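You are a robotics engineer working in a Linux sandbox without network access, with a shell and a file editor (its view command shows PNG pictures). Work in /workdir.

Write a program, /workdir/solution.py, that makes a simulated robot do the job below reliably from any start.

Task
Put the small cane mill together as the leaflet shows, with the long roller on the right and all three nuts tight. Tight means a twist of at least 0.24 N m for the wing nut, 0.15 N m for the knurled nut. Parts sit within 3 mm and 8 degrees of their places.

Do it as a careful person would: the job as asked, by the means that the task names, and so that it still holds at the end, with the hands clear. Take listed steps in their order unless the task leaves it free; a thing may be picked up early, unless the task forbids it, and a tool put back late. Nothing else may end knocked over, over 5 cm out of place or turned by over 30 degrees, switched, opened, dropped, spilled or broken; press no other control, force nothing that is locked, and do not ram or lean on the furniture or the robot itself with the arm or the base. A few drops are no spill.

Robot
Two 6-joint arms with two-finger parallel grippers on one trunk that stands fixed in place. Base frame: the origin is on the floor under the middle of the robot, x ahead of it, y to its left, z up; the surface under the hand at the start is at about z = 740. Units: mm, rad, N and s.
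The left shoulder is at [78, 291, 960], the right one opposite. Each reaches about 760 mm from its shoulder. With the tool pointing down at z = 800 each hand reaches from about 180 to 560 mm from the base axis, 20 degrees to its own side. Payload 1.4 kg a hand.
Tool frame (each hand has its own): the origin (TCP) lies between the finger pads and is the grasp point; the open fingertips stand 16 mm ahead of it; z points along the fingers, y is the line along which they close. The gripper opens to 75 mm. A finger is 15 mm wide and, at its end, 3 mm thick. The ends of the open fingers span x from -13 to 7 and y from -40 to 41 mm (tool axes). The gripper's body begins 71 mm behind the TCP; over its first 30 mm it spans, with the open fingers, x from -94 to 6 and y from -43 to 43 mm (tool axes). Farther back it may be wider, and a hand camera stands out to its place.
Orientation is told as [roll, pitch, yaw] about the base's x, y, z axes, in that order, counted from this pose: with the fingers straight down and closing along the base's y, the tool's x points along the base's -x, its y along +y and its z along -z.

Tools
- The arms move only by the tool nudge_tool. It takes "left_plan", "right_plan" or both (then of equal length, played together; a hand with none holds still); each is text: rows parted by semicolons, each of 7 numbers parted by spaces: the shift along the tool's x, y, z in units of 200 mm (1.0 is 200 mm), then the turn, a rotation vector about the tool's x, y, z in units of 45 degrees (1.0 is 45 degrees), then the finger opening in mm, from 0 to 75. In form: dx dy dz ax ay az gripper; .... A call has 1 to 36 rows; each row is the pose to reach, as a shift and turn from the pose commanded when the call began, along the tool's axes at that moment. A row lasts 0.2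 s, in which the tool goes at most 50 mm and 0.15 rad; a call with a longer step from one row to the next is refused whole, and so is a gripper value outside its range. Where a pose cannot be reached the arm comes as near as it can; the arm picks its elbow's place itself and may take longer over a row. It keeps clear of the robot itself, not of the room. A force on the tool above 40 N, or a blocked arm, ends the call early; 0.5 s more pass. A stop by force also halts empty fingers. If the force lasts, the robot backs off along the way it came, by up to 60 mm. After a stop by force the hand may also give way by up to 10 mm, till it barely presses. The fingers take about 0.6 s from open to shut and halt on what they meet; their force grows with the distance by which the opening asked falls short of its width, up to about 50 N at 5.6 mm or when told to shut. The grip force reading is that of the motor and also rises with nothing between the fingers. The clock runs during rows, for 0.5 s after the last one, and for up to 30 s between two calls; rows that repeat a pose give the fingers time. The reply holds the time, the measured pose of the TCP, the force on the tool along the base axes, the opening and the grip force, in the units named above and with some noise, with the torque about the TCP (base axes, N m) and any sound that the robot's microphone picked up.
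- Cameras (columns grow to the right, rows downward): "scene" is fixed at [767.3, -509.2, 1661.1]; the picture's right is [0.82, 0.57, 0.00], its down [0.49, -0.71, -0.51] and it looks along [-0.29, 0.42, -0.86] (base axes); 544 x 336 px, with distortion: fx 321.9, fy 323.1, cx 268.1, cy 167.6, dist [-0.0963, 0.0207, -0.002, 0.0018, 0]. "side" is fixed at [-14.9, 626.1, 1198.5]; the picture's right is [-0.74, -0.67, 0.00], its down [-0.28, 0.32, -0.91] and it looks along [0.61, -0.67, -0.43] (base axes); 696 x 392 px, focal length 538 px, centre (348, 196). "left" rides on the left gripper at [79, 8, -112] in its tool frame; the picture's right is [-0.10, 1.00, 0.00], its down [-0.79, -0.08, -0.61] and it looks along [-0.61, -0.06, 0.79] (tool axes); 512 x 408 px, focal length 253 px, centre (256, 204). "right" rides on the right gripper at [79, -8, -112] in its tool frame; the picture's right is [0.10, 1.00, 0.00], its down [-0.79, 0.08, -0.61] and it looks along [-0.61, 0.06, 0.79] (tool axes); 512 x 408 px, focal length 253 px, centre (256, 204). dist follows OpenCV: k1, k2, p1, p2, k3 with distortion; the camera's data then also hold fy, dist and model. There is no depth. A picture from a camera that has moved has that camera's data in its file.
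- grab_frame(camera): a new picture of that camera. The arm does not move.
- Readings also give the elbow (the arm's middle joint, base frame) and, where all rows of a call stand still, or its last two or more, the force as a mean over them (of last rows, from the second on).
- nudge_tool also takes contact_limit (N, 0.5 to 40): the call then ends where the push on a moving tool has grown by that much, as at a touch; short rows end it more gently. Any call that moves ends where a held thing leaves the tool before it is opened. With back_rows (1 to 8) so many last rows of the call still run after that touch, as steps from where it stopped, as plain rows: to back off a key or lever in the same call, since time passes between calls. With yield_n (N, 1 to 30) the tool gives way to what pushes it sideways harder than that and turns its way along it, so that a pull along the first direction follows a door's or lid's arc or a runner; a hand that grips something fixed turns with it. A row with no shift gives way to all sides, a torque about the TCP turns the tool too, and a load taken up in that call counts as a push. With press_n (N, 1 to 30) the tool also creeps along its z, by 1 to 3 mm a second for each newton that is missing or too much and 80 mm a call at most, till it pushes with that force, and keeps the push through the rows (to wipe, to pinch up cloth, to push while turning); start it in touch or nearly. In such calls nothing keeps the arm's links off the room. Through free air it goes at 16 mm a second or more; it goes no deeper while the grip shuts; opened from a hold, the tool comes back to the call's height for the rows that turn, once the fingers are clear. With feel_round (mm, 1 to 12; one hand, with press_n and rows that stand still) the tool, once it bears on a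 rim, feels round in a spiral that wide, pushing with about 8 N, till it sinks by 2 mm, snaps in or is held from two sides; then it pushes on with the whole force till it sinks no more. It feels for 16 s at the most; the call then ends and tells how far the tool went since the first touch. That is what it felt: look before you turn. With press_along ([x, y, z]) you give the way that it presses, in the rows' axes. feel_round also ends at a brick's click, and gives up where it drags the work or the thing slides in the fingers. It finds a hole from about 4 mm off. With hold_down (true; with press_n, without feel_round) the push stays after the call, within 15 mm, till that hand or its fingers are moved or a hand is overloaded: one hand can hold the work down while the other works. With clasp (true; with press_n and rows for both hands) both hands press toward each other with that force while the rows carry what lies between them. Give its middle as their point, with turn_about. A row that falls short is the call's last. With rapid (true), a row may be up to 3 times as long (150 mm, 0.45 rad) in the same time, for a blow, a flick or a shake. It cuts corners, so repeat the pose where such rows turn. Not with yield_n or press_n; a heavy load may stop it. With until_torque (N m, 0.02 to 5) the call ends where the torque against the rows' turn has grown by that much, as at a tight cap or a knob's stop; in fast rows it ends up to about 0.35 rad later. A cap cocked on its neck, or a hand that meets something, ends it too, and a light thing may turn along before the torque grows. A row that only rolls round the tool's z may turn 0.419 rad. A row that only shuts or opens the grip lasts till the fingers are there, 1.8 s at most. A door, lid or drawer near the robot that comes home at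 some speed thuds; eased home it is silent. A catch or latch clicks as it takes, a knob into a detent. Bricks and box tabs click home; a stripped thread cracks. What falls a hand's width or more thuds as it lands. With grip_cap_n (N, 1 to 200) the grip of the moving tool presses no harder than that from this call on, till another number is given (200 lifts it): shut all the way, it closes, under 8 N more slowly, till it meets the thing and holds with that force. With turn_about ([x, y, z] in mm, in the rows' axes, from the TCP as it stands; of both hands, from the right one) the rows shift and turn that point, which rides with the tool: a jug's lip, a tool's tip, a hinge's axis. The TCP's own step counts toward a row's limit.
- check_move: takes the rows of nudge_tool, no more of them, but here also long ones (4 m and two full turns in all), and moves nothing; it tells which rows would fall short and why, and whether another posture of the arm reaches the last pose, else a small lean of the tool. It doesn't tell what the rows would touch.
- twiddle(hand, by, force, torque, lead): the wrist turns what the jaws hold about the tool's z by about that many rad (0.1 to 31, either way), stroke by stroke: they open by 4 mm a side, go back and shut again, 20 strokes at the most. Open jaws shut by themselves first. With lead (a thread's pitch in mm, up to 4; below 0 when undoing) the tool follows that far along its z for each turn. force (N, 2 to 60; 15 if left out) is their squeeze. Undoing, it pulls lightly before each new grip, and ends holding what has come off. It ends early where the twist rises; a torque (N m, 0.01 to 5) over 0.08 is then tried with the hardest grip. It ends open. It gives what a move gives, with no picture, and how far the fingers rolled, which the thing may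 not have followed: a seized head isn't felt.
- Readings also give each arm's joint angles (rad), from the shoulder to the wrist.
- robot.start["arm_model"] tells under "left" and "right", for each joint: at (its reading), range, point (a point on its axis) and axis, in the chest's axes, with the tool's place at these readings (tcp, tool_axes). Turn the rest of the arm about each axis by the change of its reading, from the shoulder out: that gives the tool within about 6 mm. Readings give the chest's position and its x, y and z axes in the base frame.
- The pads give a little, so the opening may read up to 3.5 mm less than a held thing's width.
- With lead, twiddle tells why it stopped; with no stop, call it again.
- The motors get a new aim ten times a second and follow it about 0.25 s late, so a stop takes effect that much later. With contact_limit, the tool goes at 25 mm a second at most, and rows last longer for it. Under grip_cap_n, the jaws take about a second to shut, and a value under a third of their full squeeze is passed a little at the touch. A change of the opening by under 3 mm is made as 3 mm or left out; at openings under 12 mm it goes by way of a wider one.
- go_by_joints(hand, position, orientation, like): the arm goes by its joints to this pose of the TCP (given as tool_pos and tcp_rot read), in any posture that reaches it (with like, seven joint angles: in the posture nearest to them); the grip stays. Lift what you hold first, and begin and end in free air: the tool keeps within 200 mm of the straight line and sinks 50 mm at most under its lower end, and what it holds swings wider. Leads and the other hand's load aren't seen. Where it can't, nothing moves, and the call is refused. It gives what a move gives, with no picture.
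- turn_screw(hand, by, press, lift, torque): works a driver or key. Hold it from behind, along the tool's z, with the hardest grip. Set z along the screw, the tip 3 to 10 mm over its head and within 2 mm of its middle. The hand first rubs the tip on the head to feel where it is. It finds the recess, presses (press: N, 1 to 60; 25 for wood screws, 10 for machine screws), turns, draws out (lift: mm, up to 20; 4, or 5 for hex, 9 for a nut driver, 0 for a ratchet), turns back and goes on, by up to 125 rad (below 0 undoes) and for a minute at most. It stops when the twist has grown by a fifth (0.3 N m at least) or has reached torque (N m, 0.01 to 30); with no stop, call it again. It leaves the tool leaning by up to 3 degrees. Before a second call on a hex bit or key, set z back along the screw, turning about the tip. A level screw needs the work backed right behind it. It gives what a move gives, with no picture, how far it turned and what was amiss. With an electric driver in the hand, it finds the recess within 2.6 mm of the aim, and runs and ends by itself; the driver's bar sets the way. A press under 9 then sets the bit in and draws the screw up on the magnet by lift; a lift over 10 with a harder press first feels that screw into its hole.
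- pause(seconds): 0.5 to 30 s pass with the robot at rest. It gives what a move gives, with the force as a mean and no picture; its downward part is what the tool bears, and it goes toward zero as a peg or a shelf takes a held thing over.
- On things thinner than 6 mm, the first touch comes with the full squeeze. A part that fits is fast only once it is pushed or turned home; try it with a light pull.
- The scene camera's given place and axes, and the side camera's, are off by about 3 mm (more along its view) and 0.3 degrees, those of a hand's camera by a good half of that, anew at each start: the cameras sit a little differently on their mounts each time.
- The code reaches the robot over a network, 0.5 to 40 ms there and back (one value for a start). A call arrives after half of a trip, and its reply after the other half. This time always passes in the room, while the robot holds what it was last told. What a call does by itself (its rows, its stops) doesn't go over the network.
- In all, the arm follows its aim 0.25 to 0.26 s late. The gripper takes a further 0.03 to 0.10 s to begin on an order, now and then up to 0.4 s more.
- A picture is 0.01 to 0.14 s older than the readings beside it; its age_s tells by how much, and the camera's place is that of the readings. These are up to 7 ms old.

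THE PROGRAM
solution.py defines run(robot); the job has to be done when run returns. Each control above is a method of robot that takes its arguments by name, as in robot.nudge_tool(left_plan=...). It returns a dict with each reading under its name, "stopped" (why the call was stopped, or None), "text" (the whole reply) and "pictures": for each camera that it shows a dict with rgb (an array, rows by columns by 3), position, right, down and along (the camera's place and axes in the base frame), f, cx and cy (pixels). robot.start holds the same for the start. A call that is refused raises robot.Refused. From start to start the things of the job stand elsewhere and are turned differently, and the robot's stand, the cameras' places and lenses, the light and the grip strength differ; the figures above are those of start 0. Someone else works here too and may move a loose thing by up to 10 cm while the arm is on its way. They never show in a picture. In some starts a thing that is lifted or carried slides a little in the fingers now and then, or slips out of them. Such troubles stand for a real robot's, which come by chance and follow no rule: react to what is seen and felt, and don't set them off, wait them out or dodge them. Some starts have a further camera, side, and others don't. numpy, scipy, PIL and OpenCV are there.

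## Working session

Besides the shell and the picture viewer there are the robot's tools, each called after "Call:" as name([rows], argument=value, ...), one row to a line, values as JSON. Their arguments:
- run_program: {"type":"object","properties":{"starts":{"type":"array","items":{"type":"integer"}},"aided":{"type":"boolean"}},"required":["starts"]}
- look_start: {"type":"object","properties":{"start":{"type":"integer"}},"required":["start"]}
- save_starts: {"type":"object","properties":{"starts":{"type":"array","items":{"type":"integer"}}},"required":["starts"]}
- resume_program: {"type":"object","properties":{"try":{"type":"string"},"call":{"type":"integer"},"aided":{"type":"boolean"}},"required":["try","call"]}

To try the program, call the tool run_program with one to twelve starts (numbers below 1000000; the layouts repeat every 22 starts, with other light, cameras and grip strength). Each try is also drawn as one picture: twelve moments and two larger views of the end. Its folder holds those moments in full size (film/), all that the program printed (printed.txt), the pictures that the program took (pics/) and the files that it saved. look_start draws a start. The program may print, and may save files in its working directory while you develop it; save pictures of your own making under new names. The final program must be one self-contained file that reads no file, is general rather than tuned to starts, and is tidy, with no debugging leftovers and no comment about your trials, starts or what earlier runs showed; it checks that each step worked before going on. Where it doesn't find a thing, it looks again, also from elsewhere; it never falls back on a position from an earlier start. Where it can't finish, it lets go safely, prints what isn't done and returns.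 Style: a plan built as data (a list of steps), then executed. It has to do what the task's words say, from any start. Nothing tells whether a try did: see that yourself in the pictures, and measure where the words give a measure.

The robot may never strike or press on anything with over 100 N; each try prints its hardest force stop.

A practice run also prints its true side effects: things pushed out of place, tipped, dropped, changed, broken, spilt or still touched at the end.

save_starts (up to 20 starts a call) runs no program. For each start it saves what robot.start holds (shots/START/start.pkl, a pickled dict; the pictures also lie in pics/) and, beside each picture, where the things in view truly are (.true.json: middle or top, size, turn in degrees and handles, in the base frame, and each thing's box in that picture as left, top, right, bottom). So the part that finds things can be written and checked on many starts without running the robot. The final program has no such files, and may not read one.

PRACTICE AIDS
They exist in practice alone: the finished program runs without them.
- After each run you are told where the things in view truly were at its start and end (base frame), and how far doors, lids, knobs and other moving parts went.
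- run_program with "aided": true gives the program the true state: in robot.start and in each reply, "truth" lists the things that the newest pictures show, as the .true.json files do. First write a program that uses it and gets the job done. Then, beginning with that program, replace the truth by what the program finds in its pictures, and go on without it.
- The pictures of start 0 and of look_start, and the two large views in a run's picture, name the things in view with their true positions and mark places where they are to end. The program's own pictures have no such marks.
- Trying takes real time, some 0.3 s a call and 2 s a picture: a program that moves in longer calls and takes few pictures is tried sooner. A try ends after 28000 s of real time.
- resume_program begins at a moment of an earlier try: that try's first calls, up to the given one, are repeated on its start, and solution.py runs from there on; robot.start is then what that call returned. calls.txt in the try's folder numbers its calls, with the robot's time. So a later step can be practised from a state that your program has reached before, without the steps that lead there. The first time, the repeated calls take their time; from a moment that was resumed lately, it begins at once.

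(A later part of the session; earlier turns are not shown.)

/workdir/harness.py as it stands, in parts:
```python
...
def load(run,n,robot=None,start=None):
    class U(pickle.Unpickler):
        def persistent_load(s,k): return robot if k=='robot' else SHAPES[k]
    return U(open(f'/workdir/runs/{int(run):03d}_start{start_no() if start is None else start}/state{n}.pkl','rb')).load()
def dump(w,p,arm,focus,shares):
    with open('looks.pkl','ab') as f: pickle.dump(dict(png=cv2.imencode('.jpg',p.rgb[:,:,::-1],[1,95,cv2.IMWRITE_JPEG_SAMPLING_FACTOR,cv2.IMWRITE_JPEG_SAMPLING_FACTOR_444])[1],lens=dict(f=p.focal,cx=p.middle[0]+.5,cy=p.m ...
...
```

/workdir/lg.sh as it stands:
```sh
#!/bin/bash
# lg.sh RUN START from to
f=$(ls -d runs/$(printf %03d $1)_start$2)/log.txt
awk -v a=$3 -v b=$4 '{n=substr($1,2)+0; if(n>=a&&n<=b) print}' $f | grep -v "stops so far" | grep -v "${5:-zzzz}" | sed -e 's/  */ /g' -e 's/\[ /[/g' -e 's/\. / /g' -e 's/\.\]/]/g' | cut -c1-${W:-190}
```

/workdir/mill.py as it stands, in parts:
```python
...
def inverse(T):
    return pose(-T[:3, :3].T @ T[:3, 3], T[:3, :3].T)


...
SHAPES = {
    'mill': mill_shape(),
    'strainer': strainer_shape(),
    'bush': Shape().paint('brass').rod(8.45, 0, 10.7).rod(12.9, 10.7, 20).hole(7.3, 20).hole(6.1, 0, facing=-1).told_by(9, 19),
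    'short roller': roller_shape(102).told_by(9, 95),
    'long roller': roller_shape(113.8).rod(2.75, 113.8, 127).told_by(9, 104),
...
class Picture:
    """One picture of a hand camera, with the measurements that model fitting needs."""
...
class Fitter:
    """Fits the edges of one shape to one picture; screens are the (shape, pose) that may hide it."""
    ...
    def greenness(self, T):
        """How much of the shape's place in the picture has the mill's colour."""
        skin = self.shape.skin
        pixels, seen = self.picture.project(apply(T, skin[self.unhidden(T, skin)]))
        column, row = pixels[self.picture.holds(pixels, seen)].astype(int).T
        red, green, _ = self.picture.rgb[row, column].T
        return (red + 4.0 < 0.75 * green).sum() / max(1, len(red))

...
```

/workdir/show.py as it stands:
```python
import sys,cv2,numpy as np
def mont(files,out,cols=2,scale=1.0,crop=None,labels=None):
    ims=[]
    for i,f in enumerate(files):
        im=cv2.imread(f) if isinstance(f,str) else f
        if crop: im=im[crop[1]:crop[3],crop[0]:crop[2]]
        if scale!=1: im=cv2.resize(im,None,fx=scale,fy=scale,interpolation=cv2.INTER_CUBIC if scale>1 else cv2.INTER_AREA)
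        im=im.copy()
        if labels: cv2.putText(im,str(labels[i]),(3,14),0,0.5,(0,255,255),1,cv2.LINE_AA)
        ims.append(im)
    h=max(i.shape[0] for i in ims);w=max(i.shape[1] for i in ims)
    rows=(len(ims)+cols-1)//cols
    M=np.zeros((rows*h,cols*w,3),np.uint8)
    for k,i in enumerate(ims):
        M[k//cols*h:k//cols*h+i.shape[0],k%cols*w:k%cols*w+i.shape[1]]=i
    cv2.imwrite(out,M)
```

```bash
cd /workdir; ls runs/062_start40/film | head -20; grep -n "left the tool" runs/0[3-6]*/log.txt | cut -c1-120; ./lg.sh 62 40 1775 1800 | cut -c1-120 | grep look; python3 ov.py 62 40 1747 1752 1757 1793 1884 1961 -s 1.2 -b 0
```

```text
00_0s.png
01_78s.png
02_183s.png
03_293s.png
04_566s.png
05_869s.png
06_1190s.png
07_1626s.png
08_2223s.png
09_2599s.png
10_3037s.png
11_3467s.png
runs/042_start9/log.txt:686:#471 911s STOPPED stopped in row 2 (left hand): the held thing left the tool; the commanded 
runs/042_start9/log.txt:688:#471 911s key stopped in row 2 (left hand) the held thing left the tool; the commanded pose 
runs/051_start10/log.txt:772:#514 947s STOPPED stopped in row 2 (right hand): the held thing left the tool; the commande
runs/051_start10/log.txt:774:#514 947s key stopped in row 2 (right hand) the held thing left the tool; the commanded pos
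runs/051_start12/log.txt:572:#371 612s STOPPED stopped in row 5 (left hand): the held thing left the tool; the commanded
runs/051_start12/log.txt:574:#371 612s key stopped in row 5 (left hand) the held thing left the tool; the commanded pose
runs/051_start12/log.txt:645:#411 675s STOPPED stopped in row 2 (left hand): the held thing left the tool; the commanded
runs/051_start12/log.txt:647:#411 675s key stopped in row 2 (left hand) the held thing left the tool; the commanded pose
runs/051_start12/log.txt:768:#496 934s STOPPED stopped in row 3 (left hand): the held thing left the tool; the commanded
runs/051_start12/log.txt:770:#496 934s key stopped in row 3 (left hand) the held thing left the tool; the commanded pose
runs/051_start12/log.txt:808:#518 964s STOPPED stopped in row 3 (left hand): the held thing left the tool; the commanded
runs/051_start12/log.txt:810:#518 964s key stopped in row 3 (left hand) the held thing left the tool; the commanded pose
runs/051_start12/log.txt:1258:#790 1598s STOPPED stopped in row 4 (right hand): the held thing left the tool; the comman
runs/051_start12/log.txt:1260:#790 1598s key stopped in row 4 (right hand) the held thing left the tool; the commanded p
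runs/051_start12/log.txt:1301:#813 1628s STOPPED stopped in row 2 (right hand): the held thing left the tool; the comman
runs/051_start12/log.txt:1303:#813 1628s key stopped in row 2 (right hand) the held thing left the tool; the commanded p
runs/051_start12/log.txt:1370:#852 1690s STOPPED stopped in row 2 (right hand): the held thing left the tool; the comman
runs/051_start12/log.txt:1372:#852 1690s key stopped in row 2 (right hand) the held thing left the tool; the commanded p
runs/051_start13/log.txt:1026:#689 1367s STOPPED stopped in row 2 (right hand): the held thing left the tool; the comman
runs/051_start13/log.txt:1028:#689 1367s key stopped in row 2 (right hand) the held thing left the tool; the commanded p
runs/051_start13/log.txt:1048:#701 1382s STOPPED stopped in row 1 (right hand): the held thing left the tool; the comman
runs/051_start13/log.txt:1050:#701 1382s key stopped in row 1 (right hand) the held thing left the tool; the commanded p
runs/051_start13/log.txt:1060:#708 1395s STOPPED stopped in row 2 (right hand): the held thing left the tool; the comman
runs/051_start13/log.txt:1062:#708 1395s key stopped in row 2 (right hand) the held thing left the tool; the commanded p
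runs/051_start13/log.txt:1104:#731 1423s STOPPED stopped in row 2 (right hand): the held thing left the tool; the comman
runs/051_start13/log.txt:1106:#731 1423s key stopped in row 2 (right hand) the held thing left the tool; the commanded p
runs/051_start13/log.txt:1109:#733 1425s STOPPED stopped in row 3 (right hand): the held thing left the tool; the comman
runs/051_start13/log.txt:1111:#733 1425s key stopped in row 3 (right hand) the held thing left the tool; the commanded p
runs/051_start13/log.txt:1130:#744 1439s STOPPED stopped in row 2 (right hand): the held thing left the tool; the comman
runs/051_start13/log.txt:1132:#744 1439s key stopped in row 2 (right hand) the held thing left the tool; the commanded p
runs/051_start13/log.txt:1176:#770 1475s STOPPED stopped in row 2 (right hand): the held thing left the tool; the comman
runs/051_start13/log.txt:1178:#770 1475s key stopped in row 2 (right hand) the held thing left the tool; the commanded p
runs/051_start13/log.txt:1216:#792 1512s STOPPED stopped in row 2 (right hand): the held thing left the tool; the comman
runs/051_start13/log.txt:1218:#792 1512s key stopped in row 2 (right hand) the held thing left the tool; the commanded p
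runs/051_start13/log.txt:1235:#802 1528s STOPPED stopped in row 2 (right hand): the held thing left the tool; the comman
runs/051_start13/log.txt:1237:#802 1528s key stopped in row 2 (right hand) the held thing left the tool; the commanded p
runs/051_start13/log.txt:1289:#832 1567s STOPPED stopped in row 2 (right hand): the held thing left the tool; the comman
runs/051_start13/log.txt:1291:#832 1567s key stopped in row 2 (right hand) the held thing left the tool; the commanded p
runs/051_start13/log.txt:1294:#834 1569s STOPPED stopped in row 2 (right hand): the held thing left the tool; the comman
runs/051_start13/log.txt:1296:#834 1569s key stopped in row 2 (right hand) the held thing left the tool; the commanded p
runs/051_start13/log.txt:1306:#841 1584s STOPPED stopped in row 8 (right hand): the held thing left the tool; the comman
runs/051_start13/log.txt:1308:#841 1584s key stopped in row 8 (right hand) the held thing left the tool; the commanded p
runs/053_start14/log.txt:357:#345 543s STOPPED stopped in row 5 (right hand): the held thing left the tool; the commande
runs/053_start14/log.txt:358:#347 544s TROUBLE the right arm was stopped: stopped in row 5 (right hand): the held thing 
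runs/053_start14/log.txt:475:#468 741s STOPPED stopped in row 6 (left hand): the held thing left the tool; the commanded
runs/053_start15/log.txt:402:#374 598s STOPPED stopped in row 18 (left hand): the held thing left the tool; the commande
runs/053_start16/log.txt:145:#142 216s STOPPED stopped in row 7 (left hand): the held thing left the tool; the commanded
runs/053_start16/log.txt:147:#144 217s TROUBLE the left arm was stopped: stopped in row 7 (left hand): the held thing le
runs/053_start17/log.txt:501:#610 1246s STOPPED stopped in row 1 (right hand): the held thing left the tool; the command
runs/055_start1/log.txt:119:#148 204s STOPPED stopped in row 12 (right hand): the held thing left the tool; the commande
runs/059_start16/log.txt:20:#142 217s STOPPED stopped in row 7 (left hand): the held thing left the tool; the commanded 
runs/059_start16/log.txt:22:#144 219s TROUBLE the left arm was stopped: stopped in row 7 (left hand): the held thing lef
runs/062_start40/log.txt:489:#527 972s STOPPED stopped in row 2 (left hand): the held thing left the tool; the commanded
runs/062_start40/log.txt:502:#550 1004s STOPPED stopped in row 2 (left hand): the held thing left the tool; the commande
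runs/062_start40/log.txt:546:#622 1108s STOPPED stopped in row 2 (left hand): the held thing left the tool; the commande
runs/062_start40/log.txt:1328:#1763 2992s STOPPED stopped in row 1 (left hand): the held thing left the tool; the comman
runs/062_start41/log.txt:551:#536 926s STOPPED stopped in row 4 (left hand): the held thing left the tool; the commanded
runs/062_start43/log.txt:465:#519 956s STOPPED stopped in row 2 (right hand): the held thing left the tool; the commande
```

View /workdir/v/a.png

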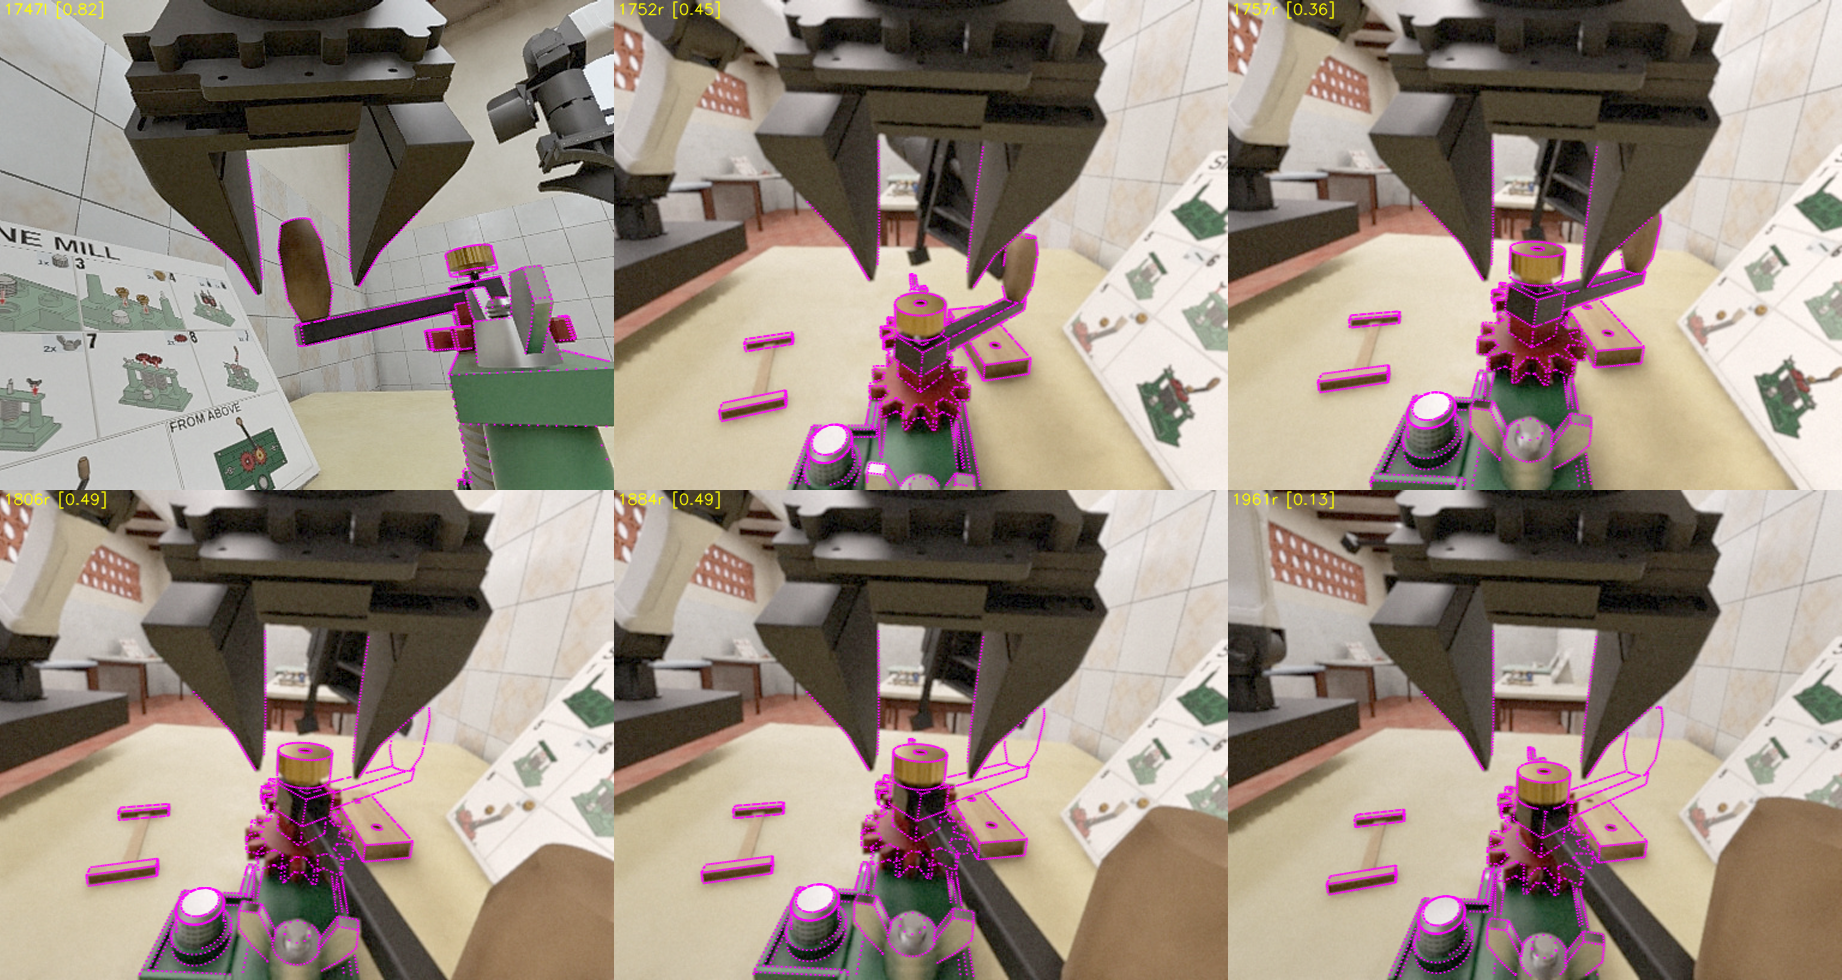

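```bash
cd /workdir; for f in runs/0[3-6]*/log.txt; do grep -n "TROUBLE.*\(left the tool\|held thing\|slipped out\|does not show in the f\)" $f | while IFS=: read n rest; do echo "== $f"; head -$n $f | grep -v "key \|miss [0-9]" | tail -9 | grep "set_grip\|lift\|travel\|TROUBLE\|TAKE\|ease\|dip" | cut -c1-110; done; done 2>/dev/null | head -90
```

```text
== runs/053_start14/log.txt
#339 534s set_grip r 0.0 moved [0.9 1.8 1.7] F [-1.3 -0.5 -0.9] open 31.6
#342 539s lift r 35.0 moved [-2.  -4.  35.3] F [ 1.7  1.7 -5.9] open 31.6
#347 544s TROUBLE the right arm was stopped: stopped in row 5 (right hand): the held thing left the tool; the 
== runs/053_start16/log.txt
#135 207s ease l miss [0.8 0.6 1. ] [-0.  -0.1  0.1] trail [-2. -1.  4. -7. -4.  1.] w 0.0 q3 1.94
#137 209s set_grip l 0.0 moved [ 0.1 -0.   0.1] F [ 2.1 -1.8 -0.6] open 24.1
#139 212s lift l 35.0 moved [-1.9  0.2 33.8] F [ 1.  -0.6 -1.2] open 24.1
#144 217s TROUBLE the left arm was stopped: stopped in row 7 (left hand): the held thing left the tool; the co
== runs/059_start16/log.txt
#135 208s ease l miss [0.7 0.5 1.1] [-0.2 -0.2  0.1] trail [-1. -1.  3. -5. -2.  3.] w 0.0 q3 1.94
#137 210s set_grip l 0.0 moved [ 0.  -0.   0.2] F [-1.  -0.1  0.4] open 23.8
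#139 213s lift l 35.0 moved [-1.8  0.4 33.7] F [ 2.7  0.1 -1.6] open 23.8
#144 219s TROUBLE the left arm was stopped: stopped in row 7 (left hand): the held thing left the tool; the co
```

```bash
cd /workdir; for x in "53 14 335 350" "53 14 455 472" "53 15 362 378" "53 17 600 613" "55 1 140 152" "62 41 528 540" "62 43 510 523" "42 9 462 474" "51 12 362 374"; do echo "== $x"; ./lg.sh $x "key \|miss [0-9]\|look\|ease" | cut -c1-120; done; grep -il "slip" runs/0[2-5]*/printed.txt; grep -i "slip\|tool" runs/05[1-4]*/printed.txt runs/04*/printed.txt | cut -c1-200 | head
```

```text
== 53 14 335 350
#339 534s set_grip r 0.0 moved [0.9 1.8 1.7] F [-1.3 -0.5 -0.9] open 31.6
#341 537s glide r moved [-1.4 -2.7 28.6] F [1.2 0.3 -6.2] open 31.6
#342 539s glide r moved [-0.7 -1.3 6.7] F [1.7 1.7 -5.9] open 31.6
#342 539s lift r 35.0 moved [-2 -4 35.3] F [1.7 1.7 -5.9] open 31.6
#345 543s STOPPED stopped in row 5 (right hand): the held thing left the tool; the commanded pose is now the measured on
#347 544s TROUBLE the right arm was stopped: stopped in row 5 (right hand): the held thing left the tool; the commanded 
#350 553s travel r [300 -380 1020] miss [4 1 1] cpu 0.4 sim 7
== 53 14 455 472
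#455 712s travel l [526 28 934] miss [-4 3 -3] cpu 0.5 sim 5
#457 714s glide l moved [3.7 0 -23 ] F [4.4 -4.7 0.4] open 53.7
#463 727s drag l moved [9.5 24.7 0.8] turn -107 F [-17.3 6.8 1.3] M [0.1 -0.13 0.11] open 2.4
#468 741s STOPPED stopped in row 6 (left hand): the held thing left the tool; the commanded pose is now the measured one
#470 742s drag l moved [-1.6 3.6 -3.3] turn -32 F [-0.5 -0.3 0.1] M [-0.03 -0.04 0 ] open 16.5
#471 743s drag l moved [1.1 1.7 0.1] turn -6 F [9.8 -7.8 2.5] M [0.03 0.18 0.18] open 16.5
#472 744s drag l moved [0.5 1 -0 ] turn -7 F [10.5 -7.6 2.6] M [-0.01 0.1 0.2 ] open 16.5
== 53 15 362 378
#363 570s travel l [530 32 934] miss [-2 -1 2] cpu 0.6 sim 7
#365 573s glide l moved [1.3 3.7 -29.9] F [0.6 -0.5 -1.2] open 53.6
#369 582s drag l moved [7.1 11.9 -0.1] turn -109 F [-15.1 3.1 0 ] M [0.02 0.08 0.13] open 15.2
#374 598s STOPPED stopped in row 18 (left hand): the held thing left the tool; the commanded pose is now the measured on
#376 600s drag l moved [7.1 13.4 -7.9] turn -110 F [-2.4 1.2 -0.5] M [0.01 -0.11 -0.03] open 16.3
== 53 17 600 613
#600 1234s TAKE gear right cost 2.0 at [640 -277 740] head -28 tilt 40 goal [538 -23 870]
#602 1236s travel r [632 -272 787] miss [-4 2 -4] cpu 1.0 sim 3
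#604 1238s glide r moved [2.6 -1 -1.9] F [1 0.4 0.3] open 38.8
#609 1246s set_grip r 0.0 moved [0.2 -0.7 0.3] F [-0.8 0.4 0.2] open 35.0
#609 1246s TROUBLE the fingers shut to 35 mm on the gear @ grasp < take < fetch < fit_part
#610 1246s STOPPED stopped in row 1 (right hand): the held thing left the tool; the commanded pose is now the measured o
#613 1249s set_grip r 53.0 moved [-0 0.1 -0 ] F [-0.1 -0.3 0.2] open 52.8
== 55 1 140 152
#141 194s glide r moved [0.8 0.7 -5.6] F [-1.7 -0.3 1.2] open 54.1
#146 201s set_grip r 0.0 moved [0.1 -0 0.1] F [0 1.7 -0.3] open 31.7
#148 204s STOPPED stopped in row 12 (right hand): the held thing left the tool; the commanded pose is now the measured o
== 62 41 528 540
#531 913s drag l moved [9.9 28.1 -3 ] turn -107 F [-15.7 6 1 ] M [0.11 -0.1 0.16] open 2.3
#536 926s STOPPED stopped in row 4 (left hand): the held thing left the tool; the commanded pose is now the measured one
#538 927s drag l moved [-6 0.8 -5.9] turn -17 F [-0.5 0.6 -0.7] M [0.01 -0.04 0 ] open 16.3
#539 928s drag l moved [0.5 1.9 -0 ] turn -6 F [8.4 -7 2.2] M [0.03 0.03 0.19] open 16.3
#540 929s drag l moved [0.4 1.6 -0.2] turn -7 F [10.6 -7.8 2.3] M [0.02 0.08 0.19] open 16.3
== 62 43 510 523
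#510 942s travel l [300 380 1020] miss [7 -0 -1] cpu 0.5 sim 7
#512 946s travel r [534 -143 935] miss [2 0 1] cpu 0.5 sim 4
#514 949s glide r moved [-4.9 -1.1 -30.2] F [0.9 -0.2 -0.7] open 54.5
#519 956s STOPPED stopped in row 2 (right hand): the held thing left the tool; the commanded pose is now the measured on
#522 962s drag r moved [-3.7 9.7 -1.1] turn -118 F [-10.5 -5.9 0.4] M [-0.02 0.09 0.14] open 16.5
== 42 9 462 474
#465 899s STOPPED stopped in row 13 (left hand): the torque grew by the amount asked; the commanded pose is now the meas
#466 900s drag l moved [-4.1 17.2 4.4] turn -73 F [-0.5 0.2 0.3] M [-0.03 -0.33 0.08] open 2.4
#471 911s STOPPED stopped in row 2 (left hand): the held thing left the tool; the commanded pose is now the measured one
#472 912s drag l moved [-14.2 -4.4 1.2] turn -9 F [-0.6 0.9 0.6] M [-0.19 -0.1 -0.01] open 2.4
== 51 12 362 374
#362 588s glide l moved [-3.5 3.2 -30.2] F [9.8 -8.2 2.2] open 54.4
#366 599s drag l moved [9.1 25 0.3] turn -108 F [-17.9 6.1 1.2] M [0.15 -0.09 0.12] open 2.6
#371 612s STOPPED stopped in row 5 (left hand): the held thing left the tool; the commanded pose is now the measured one
#372 613s drag l moved [-3.7 3.7 -5.9] turn -26 F [-0.1 -0.8 0.4] M [-0.05 -0.05 0.03] open 16.3
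#373 614s drag l moved [0.7 1.4 0 ] turn -6 F [10.6 -7.7 3.3] M [0.05 0 0.2 ] open 16.3
#374 615s drag l moved [0.7 1.2 -0.1] turn -7 F [7.9 -6.6 2.3] M [0.05 0.05 0.2 ] open 16.3
runs/053_start14/printed.txt:  the right arm was stopped: stopped in row 5 (right hand): the held thing left the tool; the commanded pose is now the measured one
runs/053_start16/printed.txt:1 ok #75 109s; 2 ok #121 183s; 3 ok #121 183s;   the left arm was stopped: stopped in row 7 (left hand): the held thing left the tool; the commanded pose is now the measur
runs/043_start8/printed.txt:left_tool_pos: [527.7, -29.5, 901.9]
runs/043_start8/printed.txt:right_tool_pos: [454.0, -114.5, 854.3]
runs/043_start8/printed.txt:left joints allow a turn about the tool's z of: [2.094, -1.92]
runs/044_start8/printed.txt:left_tool_pos: [527.9, -28.8, 900.7]
runs/044_start8/printed.txt:right_tool_pos: [453.9, -114.5, 854.2]
runs/044_start8/printed.txt:left joints allow a turn about the tool's z of: [2.094, -1.92]
```

```bash
cd /workdir; sed -n 60,207p src/30_sight.py; sed -n 60,99p src/40_belief.py; cat sub.py; grep -h -A14 "hold the crank" runs/05[1-3]*/log.txt runs/06*/log.txt | grep set_grip | cut -c1-100
```

```text
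                cv2.fillConvexPoly(mask, cv2.convexHull((pixels * 16).astype(np.int32)), 1, shift=4)
        return mask

    def colours(self, hidden):
        """Maps of how much each pixel speaks for each colour, from -5 to 5, judged against the table's own."""
        logs = np.log(cv2.GaussianBlur(self.rgb.astype(np.float32), (0, 0), 0.7) + 6)
        tints = logs[..., [0, 2, 1]] - logs[..., 1:2] * np.float32([1, 1, 0])
        spots, seen = self.project(bench(20))
        column, row = spots[self.holds(spots, seen)].astype(int).T
        red, blue, light = np.moveaxis(tints - np.median(tints[row, column][~hidden[row, column]], 0), 2, 0)
        grey = (red > -0.2) & (red < 0.08 - 0.2 * blue) & (blue > -0.3)
        brass = (blue < -0.25) & (red > 0.05) & (red < 0.1 - 0.33 * blue)
        classes = {'green': red < -0.25, 'red': (red > 0.45) & (blue > -0.4), 'brass': brass,
                   'wood': (red > 0.08) & (red < 0.4) & ~brass, 'black': (abs(red) < 0.2) & (light < -1.05),
                   'steel': grey & (light > -1.7) & (light < np.where(blue > 0.12, 0.05, -0.4))}
        against = np.where(light > -1.2, -5, -1)
        return {name: np.int8(np.where(match, 5, against) * ~hidden) for name, match in classes.items()}

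    def sample(self, chart, spots, offsets):
        """The chart's values at each spot plus each offset; zero outside the picture."""
        lens = np.array([[self.focal, 0, self.middle[0]], [0, self.focal, self.middle[1]], [0, 0, 1]]) @ self.pose[:3, :3].T
        x, y, z = np.float32(lens @ (spots - self.eye).T)[:, None] + np.float32(lens @ offsets.T)[:, :, None]
        z = np.maximum(z, 1)
        return cv2.remap(chart, x / z, y / z, cv2.INTER_NEAREST) / np.float32(5)

    def agreement(self, pixels, normals, slack):
        """How much the pixels look like edges with their normals, give or take so many pixels."""
        if slack not in self.spreads:
            disc = cv2.getStructuringElement(cv2.MORPH_ELLIPSE, (2 * slack - 1,) * 2)
            self.spreads[slack] = np.stack([cv2.GaussianBlur(cv2.dilate(s, disc), (0, 0), 0.5 * slack) for s in self.slopes])
        bins = np.round(np.arctan2(normals[:, 1], normals[:, 0]) * self.BINS / np.pi).astype(int) % self.BINS
        spots = np.clip(pixels + 0.5, 0, self.size - 1).astype(np.int32)
        return self.spreads[slack][bins, spots[..., 1], spots[..., 0]].mean(-1) / 255

    def nearest_edges(self, pixels, normals, reach):
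        """The offset along each normal to the likeliest edge, and how clear that edge is."""
        offsets = np.arange(-reach - 1, reach + 1.01, 0.5)
        line = 0
        for step in (-1, 0, 1):
            spots = (pixels + step * normals[:, ::-1] * [1, -1])[:, None] + offsets[:, None] * normals[:, None]
            line = line + cv2.remap(self.tones, spots.astype(np.float32), None, cv2.INTER_CUBIC,
                                    borderMode=cv2.BORDER_REPLICATE) / 3
        slope, offsets = np.linalg.norm(line[:, 2:] - line[:, :-2], axis=2), offsets[2:-2]
        trio = slope[:, :-2], slope[:, 1:-1], slope[:, 2:]
        score = ((trio[1] > trio[0]) & (trio[1] >= trio[2])) * np.sqrt(trio[1]) * np.exp(-(offsets / reach) ** 2)
        rows, best = np.arange(len(pixels)), score.argmax(1)
        a, b, c = (part[rows, best] for part in trio)
        peak = score[rows, best] > 0
        found = offsets[best] + peak * 0.25 * (c - a) / np.maximum(2 * b - a - c, 1e-6)
        tensor = cv2.remap(self.tensor, np.float32(pixels + found[:, None] * normals)[None], None, cv2.INTER_LINEAR)[0]
        straight = (tensor * normals[:, [0, 0, 1]] * normals[:, [0, 1, 1]]).sum(1) / (tensor[:, 0] + tensor[:, 2] + 1e-3)
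        return found, peak * np.minimum(straight / 0.9, 1) ** 3 * b ** 4 / (b ** 4 + self.faint ** 4)


Fit = namedtuple('Fit', 'pose spread share telltale count')


class Fitter:
    """Fits the edges of one shape to one picture; screens are the (shape, pose) that may hide it."""

    MOST = 260
    SIZE_ERROR = 0.4

    def __init__(self, picture, shape, screens):
        self.picture, self.shape, self.screens = picture, shape, screens
        self.random = np.random.default_rng(0)

    def unhidden(self, T, points):
        """The indices of those of the shape's points that nothing hides."""
        keep = np.flatnonzero(~self.shape.hides(points, apply(inverse(T), self.picture.eye)))
        for shape, S in self.screens:
            back = inverse(S)
            keep = keep[~shape.hides(apply(back @ T, points[keep]), apply(back, self.picture.eye), 0.8)]
        return keep

    def greenness(self, T):
        """How much of the shape's place in the picture has the mill's colour."""
        skin = self.shape.skin
        pixels, seen = self.picture.project(apply(T, skin[self.unhidden(T, skin)]))
        column, row = pixels[self.picture.holds(pixels, seen)].astype(int).T
        red, green, _ = self.picture.rgb[row, column].T
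        return (red + 4.0 < 0.75 * green).sum() / max(1, len(red))

    def visible(self, T):
        """The edge points in plain view at this pose, about evenly spread over the picture."""
        picture, eye = self.picture, apply(inverse(T), self.picture.eye)
        points, tangents = self.shape.edges(eye)
        pixels, seen = picture.project(apply(T, points))
        stride = self.shape.spacing * picture.focal / np.maximum(seen[:, 2], 1)
        stride *= np.linalg.norm(np.cross(tangents, unit(points - eye)), axis=1)
        weight = np.cumsum(np.minimum(stride / 1.5, 1) * picture.holds(pixels, seen))
        keep = np.flatnonzero(np.diff(np.floor(weight * min(1, 3 * self.MOST / weight.max(initial=1))), prepend=0))
        keep = keep[self.unhidden(T, points[keep])]
        keep = keep[np.linspace(0, len(keep) - 1, min(len(keep), self.MOST)).astype(int)]
        return points[keep], tangents[keep]

    def linearise(self, T, points, tangents):
        """Pixels, edge normals, and how the pixels move with a small change of the pose."""
        pixels, flow = self.picture.flow(apply(T, points))
        flow = flow @ T[:3, :3]
        normals = unit(np.einsum('nij,nj->ni', flow, tangents))[:, ::-1] * [1, -1]
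        return pixels, normals, np.concatenate([flow, np.cross(points[:, None], flow)], 2)

    def fit(self, guess, spread, widest=np.inf):
        """The likeliest pose near the guess, whose error has this covariance; None if too little shows.

        The search keeps within about the widest number of pixels.
        """
        root, z = np.linalg.cholesky(spread), np.zeros(6)

        def at(z):
            change = root @ z
            return guess @ pose(change[:3], rot(change[3:]))

        edges = self.visible(guess)
        for slack, sweep in ((4, widest), (2, 5), (1, 2)):
            if len(edges[0]) < 25:
                return None
            pixels, normals, motion = self.linearise(at(z), *(part[::2] for part in edges))
            motion = motion @ root
            power, ways = np.linalg.eigh(np.einsum('nij,nik->jk', motion, motion) / len(motion))
            if power[-1] > (0.5 * slack) ** 2:
                draws = self.random.normal(size=(int(min(4000, 300 + 400 * power[-1] / slack ** 2)), 6))
                draws[0] = 0
                draws = draws / np.sqrt(1 / 1.4 ** 2 + np.maximum(power, 0) / sweep ** 2) @ ways.T
                moved = pixels + (draws @ motion.reshape(-1, 6).T).reshape(len(draws), -1, 2)
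                score = self.picture.agreement(moved, normals, slack) - 0.003 * ((z + draws) ** 2).sum(1)
                z = z + draws[score.argmax()]
                edges = self.visible(at(z))
        if len(edges[0]) < 25:
            return None
        for reach in (3, 2, 2):
            pixels, normals, motion = self.linearise(at(z), *edges)
            offsets, clear = self.picture.nearest_edges(pixels, normals, reach)
            rows = np.einsum('ni,nij->nj', normals, motion)
            swell = ((edges[0] - self.shape.centre) * rows[:, :3]).sum(1) * self.SIZE_ERROR / self.shape.radius
            rows, step = np.c_[rows @ root, swell], np.zeros(7)
            for scale in (reach / 2, reach / 3, reach / 4, reach / 4):
                weights = clear / (1 + ((offsets - rows @ step) / scale) ** 2) * 4 / (1 + len(rows) / 80)
                information = np.eye(7) + rows.T @ (rows * weights[:, None])
                step = np.linalg.solve(information, rows.T @ (weights * offsets) - np.r_[z, 0])
            z = z + step[:6]
        matches = clear * np.exp(-((offsets - rows @ step) / 0.8) ** 2)
        telling = (np.hypot(*edges[0].T[:2]) < self.shape.telltale[0]) & (edges[0][:, 2] > self.shape.telltale[1])
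        return Fit(at(z), root @ np.linalg.inv(information)[:6, :6] @ root.T, matches.mean() - 0.002 * z @ z,
                   (matches[telling].sum() + 1) / (telling.sum() + 3), len(rows))



    def __init__(self, belief, parent, local, sigmas):
        self.belief, self.parent, self.local = belief, parent, local
        self.slot = belief.enrol(self, sigmas)

    @property
    def pose(self):
        return self.parent.pose @ self.local if self.parent else self.local

    @property
    def position(self):
        return self.pose[:3, 3]

    def jacobian(self):
        J = self.parent.jacobian() if self.parent else np.zeros((6, Belief.SIZE))
        J[:, self.slot] += adjoint(self.pose)
        return J

    def correct(self, change):
        self.local = self.local @ pose(change[:3], rot(change[3:]))

    def put(self, parent, local, sigmas):
        self.parent, self.local = parent, local
        self.belief.forget(self.slot, sigmas)

    def hand_to(self, parent, sigmas):
        """From now on it rides on another parent; the change jolts it by so much."""
        self.belief.transform(self.slot, self.belief.relation(self, parent))
        self.parent, self.local = parent, inverse(parent.pose) @ self.pose if parent else self.pose
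        self.belief.loosen(self.slot, sigmas)


class Thing(Frame):
    """A body with a shape."""

    def __init__(self, belief, kind, parent=None, local=np.eye(4), sigmas=(0,) * 6):
        super().__init__(belief, parent, local, sigmas)
        self.kind, self.shape = kind, SHAPES[kind]


def sub(f,a,b,n=1):
    import glob
    f=glob.glob(f'/workdir/src/{f}*')[0] if f[0].isdigit() else f
    s=open(f).read(); assert a in s,(f,a); open(f,'w').write(s.replace(a,b,n))
def span(f,a,b,new):
    import glob
    f=glob.glob(f'/workdir/src/{f}*')[0] if f[0].isdigit() else f
    s=open(f).read(); i=s.index(a); j=s.index(b,i+1) if b else len(s); open(f,'w').write(s[:i]+new+s[j:])
#980 1805s set_grip l 0.0 moved [1.4 0.3 1.4] F [ 0.5  0.  -0.1] open 21.3
#879 1652s set_grip l 0.0 moved [ 0.1 -2.3  6.2] F [-0.5  1.1  0.5] open 21.5
#904 1751s set_grip l 0.0 moved [ 0.9 -0.2  1.6] F [ 0.  -0.2  0.3] open 21.0
#1748 2960s set_grip l 0.0 moved [1.  0.8 0.6] F [ 2.9 -0.9 -0.1] open 21.0
#1102 2078s set_grip l 0.0 moved [0.5 0.4 0.8] F [ 0.5 -0.4 -0.7] open 20.9
#817 1576s set_grip l 0.0 moved [0.9 0.4 0.7] F [-4.5  1.   0.3] open 21.1
#835 1593s set_grip l 0.0 moved [ 0.4 -0.1  0.6] F [ 5.1 -1.8 -0.1] open 21.1
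```

```bash
cd /workdir; cat > miss.py <<'E'
from dev import *
import collections
class C: pass
def looks(d):
    with open(d+'/looks.pkl','rb') as f:
        while True:
            try: yield pickle.load(f)
            except EOFError: return
out=[]
for st in sys.argv[2:]:
  for e in looks(f'runs/{sys.argv[1]}_start{st}'):
    c=C(); c.pose=e['cam']; p=Picture(dict(rgb=cv2.imdecode(e['png'],1)[:,:,::-1],**e['lens']),c)
    M=[T for k,T in e['things'] if k=='mill']
    if not M: continue
    for k,T in e['things']:
        L=inverse(M[0])@T
        if k=='mill' or L[2,3]<30 or np.hypot(*L[:2,3])>100 or any(T is F or np.allclose(T,F) for _,F in e['focus']): continue
        f=Fitter(p,SHAPES[k],[(SHAPES[a],b) for a,b in e['things']+e['hands'] if b is not T])
        fit=f.fit(T,np.diag(np.square([.4]*3+[.006]*3)))
        if fit: out.append((int(st),e['n'],e['side'][0],k+('L' if L[1,3]>8 else 'R' if L[1,3]<-8 else ''),fit.count,fit.share,f.greenness(fit.pose)))
pickle.dump(out,open(f'miss{sys.argv[2]}.pkl','wb'))
E
(python3 miss.py 062 41 43 & python3 miss.py 062 40 42; wait); python3 - <<'E'
import pickle,numpy as np,collections
o=pickle.load(open('/workdir/miss41.pkl','rb'))+pickle.load(open('/workdir/miss40.pkl','rb'))
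g=collections.defaultdict(list)
for st,n,s,k,c,sh,gr in o:
    absent=st==41 and (k=='bushL' and n>201 or k=='short rollerL' and n>452) or st==40 and k=='crankR' and n>1765
    g[k,absent].append((st,n,c,sh,gr))
for (k,a),v in sorted(g.items()):
    v=np.array(v); 
    for lo in (50,):
        u=v[v[:,2]>lo]
        if not len(u): continue
        miss=(u[:,3]<.22)|((u[:,4]>.5)&(k!='plate')); run=best=0
        for m in miss: run=(run+1)*m; best=max(best,run)
        print('%-14s'%k,'ABSENT' if a else '      ',len(v),len(u),'share',np.percentile(u[:,3],[0,5,50,95,100]).round(2),'green',np.percentile(u[:,4],[0,50,100]).round(2),'miss',miss.sum(),'run',best)
E
```

```text
bushL                 89 79 share [0.33 0.37 0.69 0.86 0.88] green [0.   0.03 0.41] miss 0 run 0
bushL          ABSENT 21 19 share [0.09 0.1  0.16 0.29 0.3 ] green [0.12 0.93 1.  ] miss 17 run 16
bushR                 94 82 share [0.31 0.37 0.73 0.85 0.88] green [0.   0.06 0.33] miss 0 run 0
crankR                74 74 share [0.22 0.29 0.58 0.71 0.74] green [0.   0.   0.01] miss 0 run 0
crankR         ABSENT 14 14 share [0.03 0.03 0.04 0.07 0.08] green [0. 0. 0.] miss 14 run 14
gearL                 225 213 share [0.02 0.13 0.46 0.58 0.63] green [0.   0.   0.02] miss 26 run 24
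gearR                 165 160 share [0.08 0.1  0.39 0.56 0.63] green [0.   0.   0.04] miss 36 run 24
knurled nutR          28 28 share [0.44 0.46 0.52 0.67 0.7 ] green [0. 0. 0.] miss 0 run 0
long rollerR          622 559 share [0.32 0.43 0.58 0.69 0.86] green [0.   0.   0.24] miss 0 run 0
plate                 650 585 share [0.3  0.58 0.74 0.84 0.9 ] green [0.05 0.55 0.9 ] miss 0 run 0
short rollerL         486 425 share [0.05 0.27 0.56 0.79 0.94] green [0.   0.02 0.32] miss 19 run 10
short rollerL  ABSENT 97 71 share [0.04 0.04 0.08 0.2  0.77] green [0.   0.6  0.95] miss 68 run 61
strainer              641 597 share [0.3  0.45 0.6  0.79 0.89] green [0.   0.02 0.27] miss 0 run 0
wing nutL             292 242 share [0.21 0.36 0.52 0.66 0.84] green [0.   0.02 0.15] miss 1 run 1
wing nutR             211 201 share [0.33 0.38 0.51 0.69 0.81] green [0.   0.   0.47] miss 0 run 0
```

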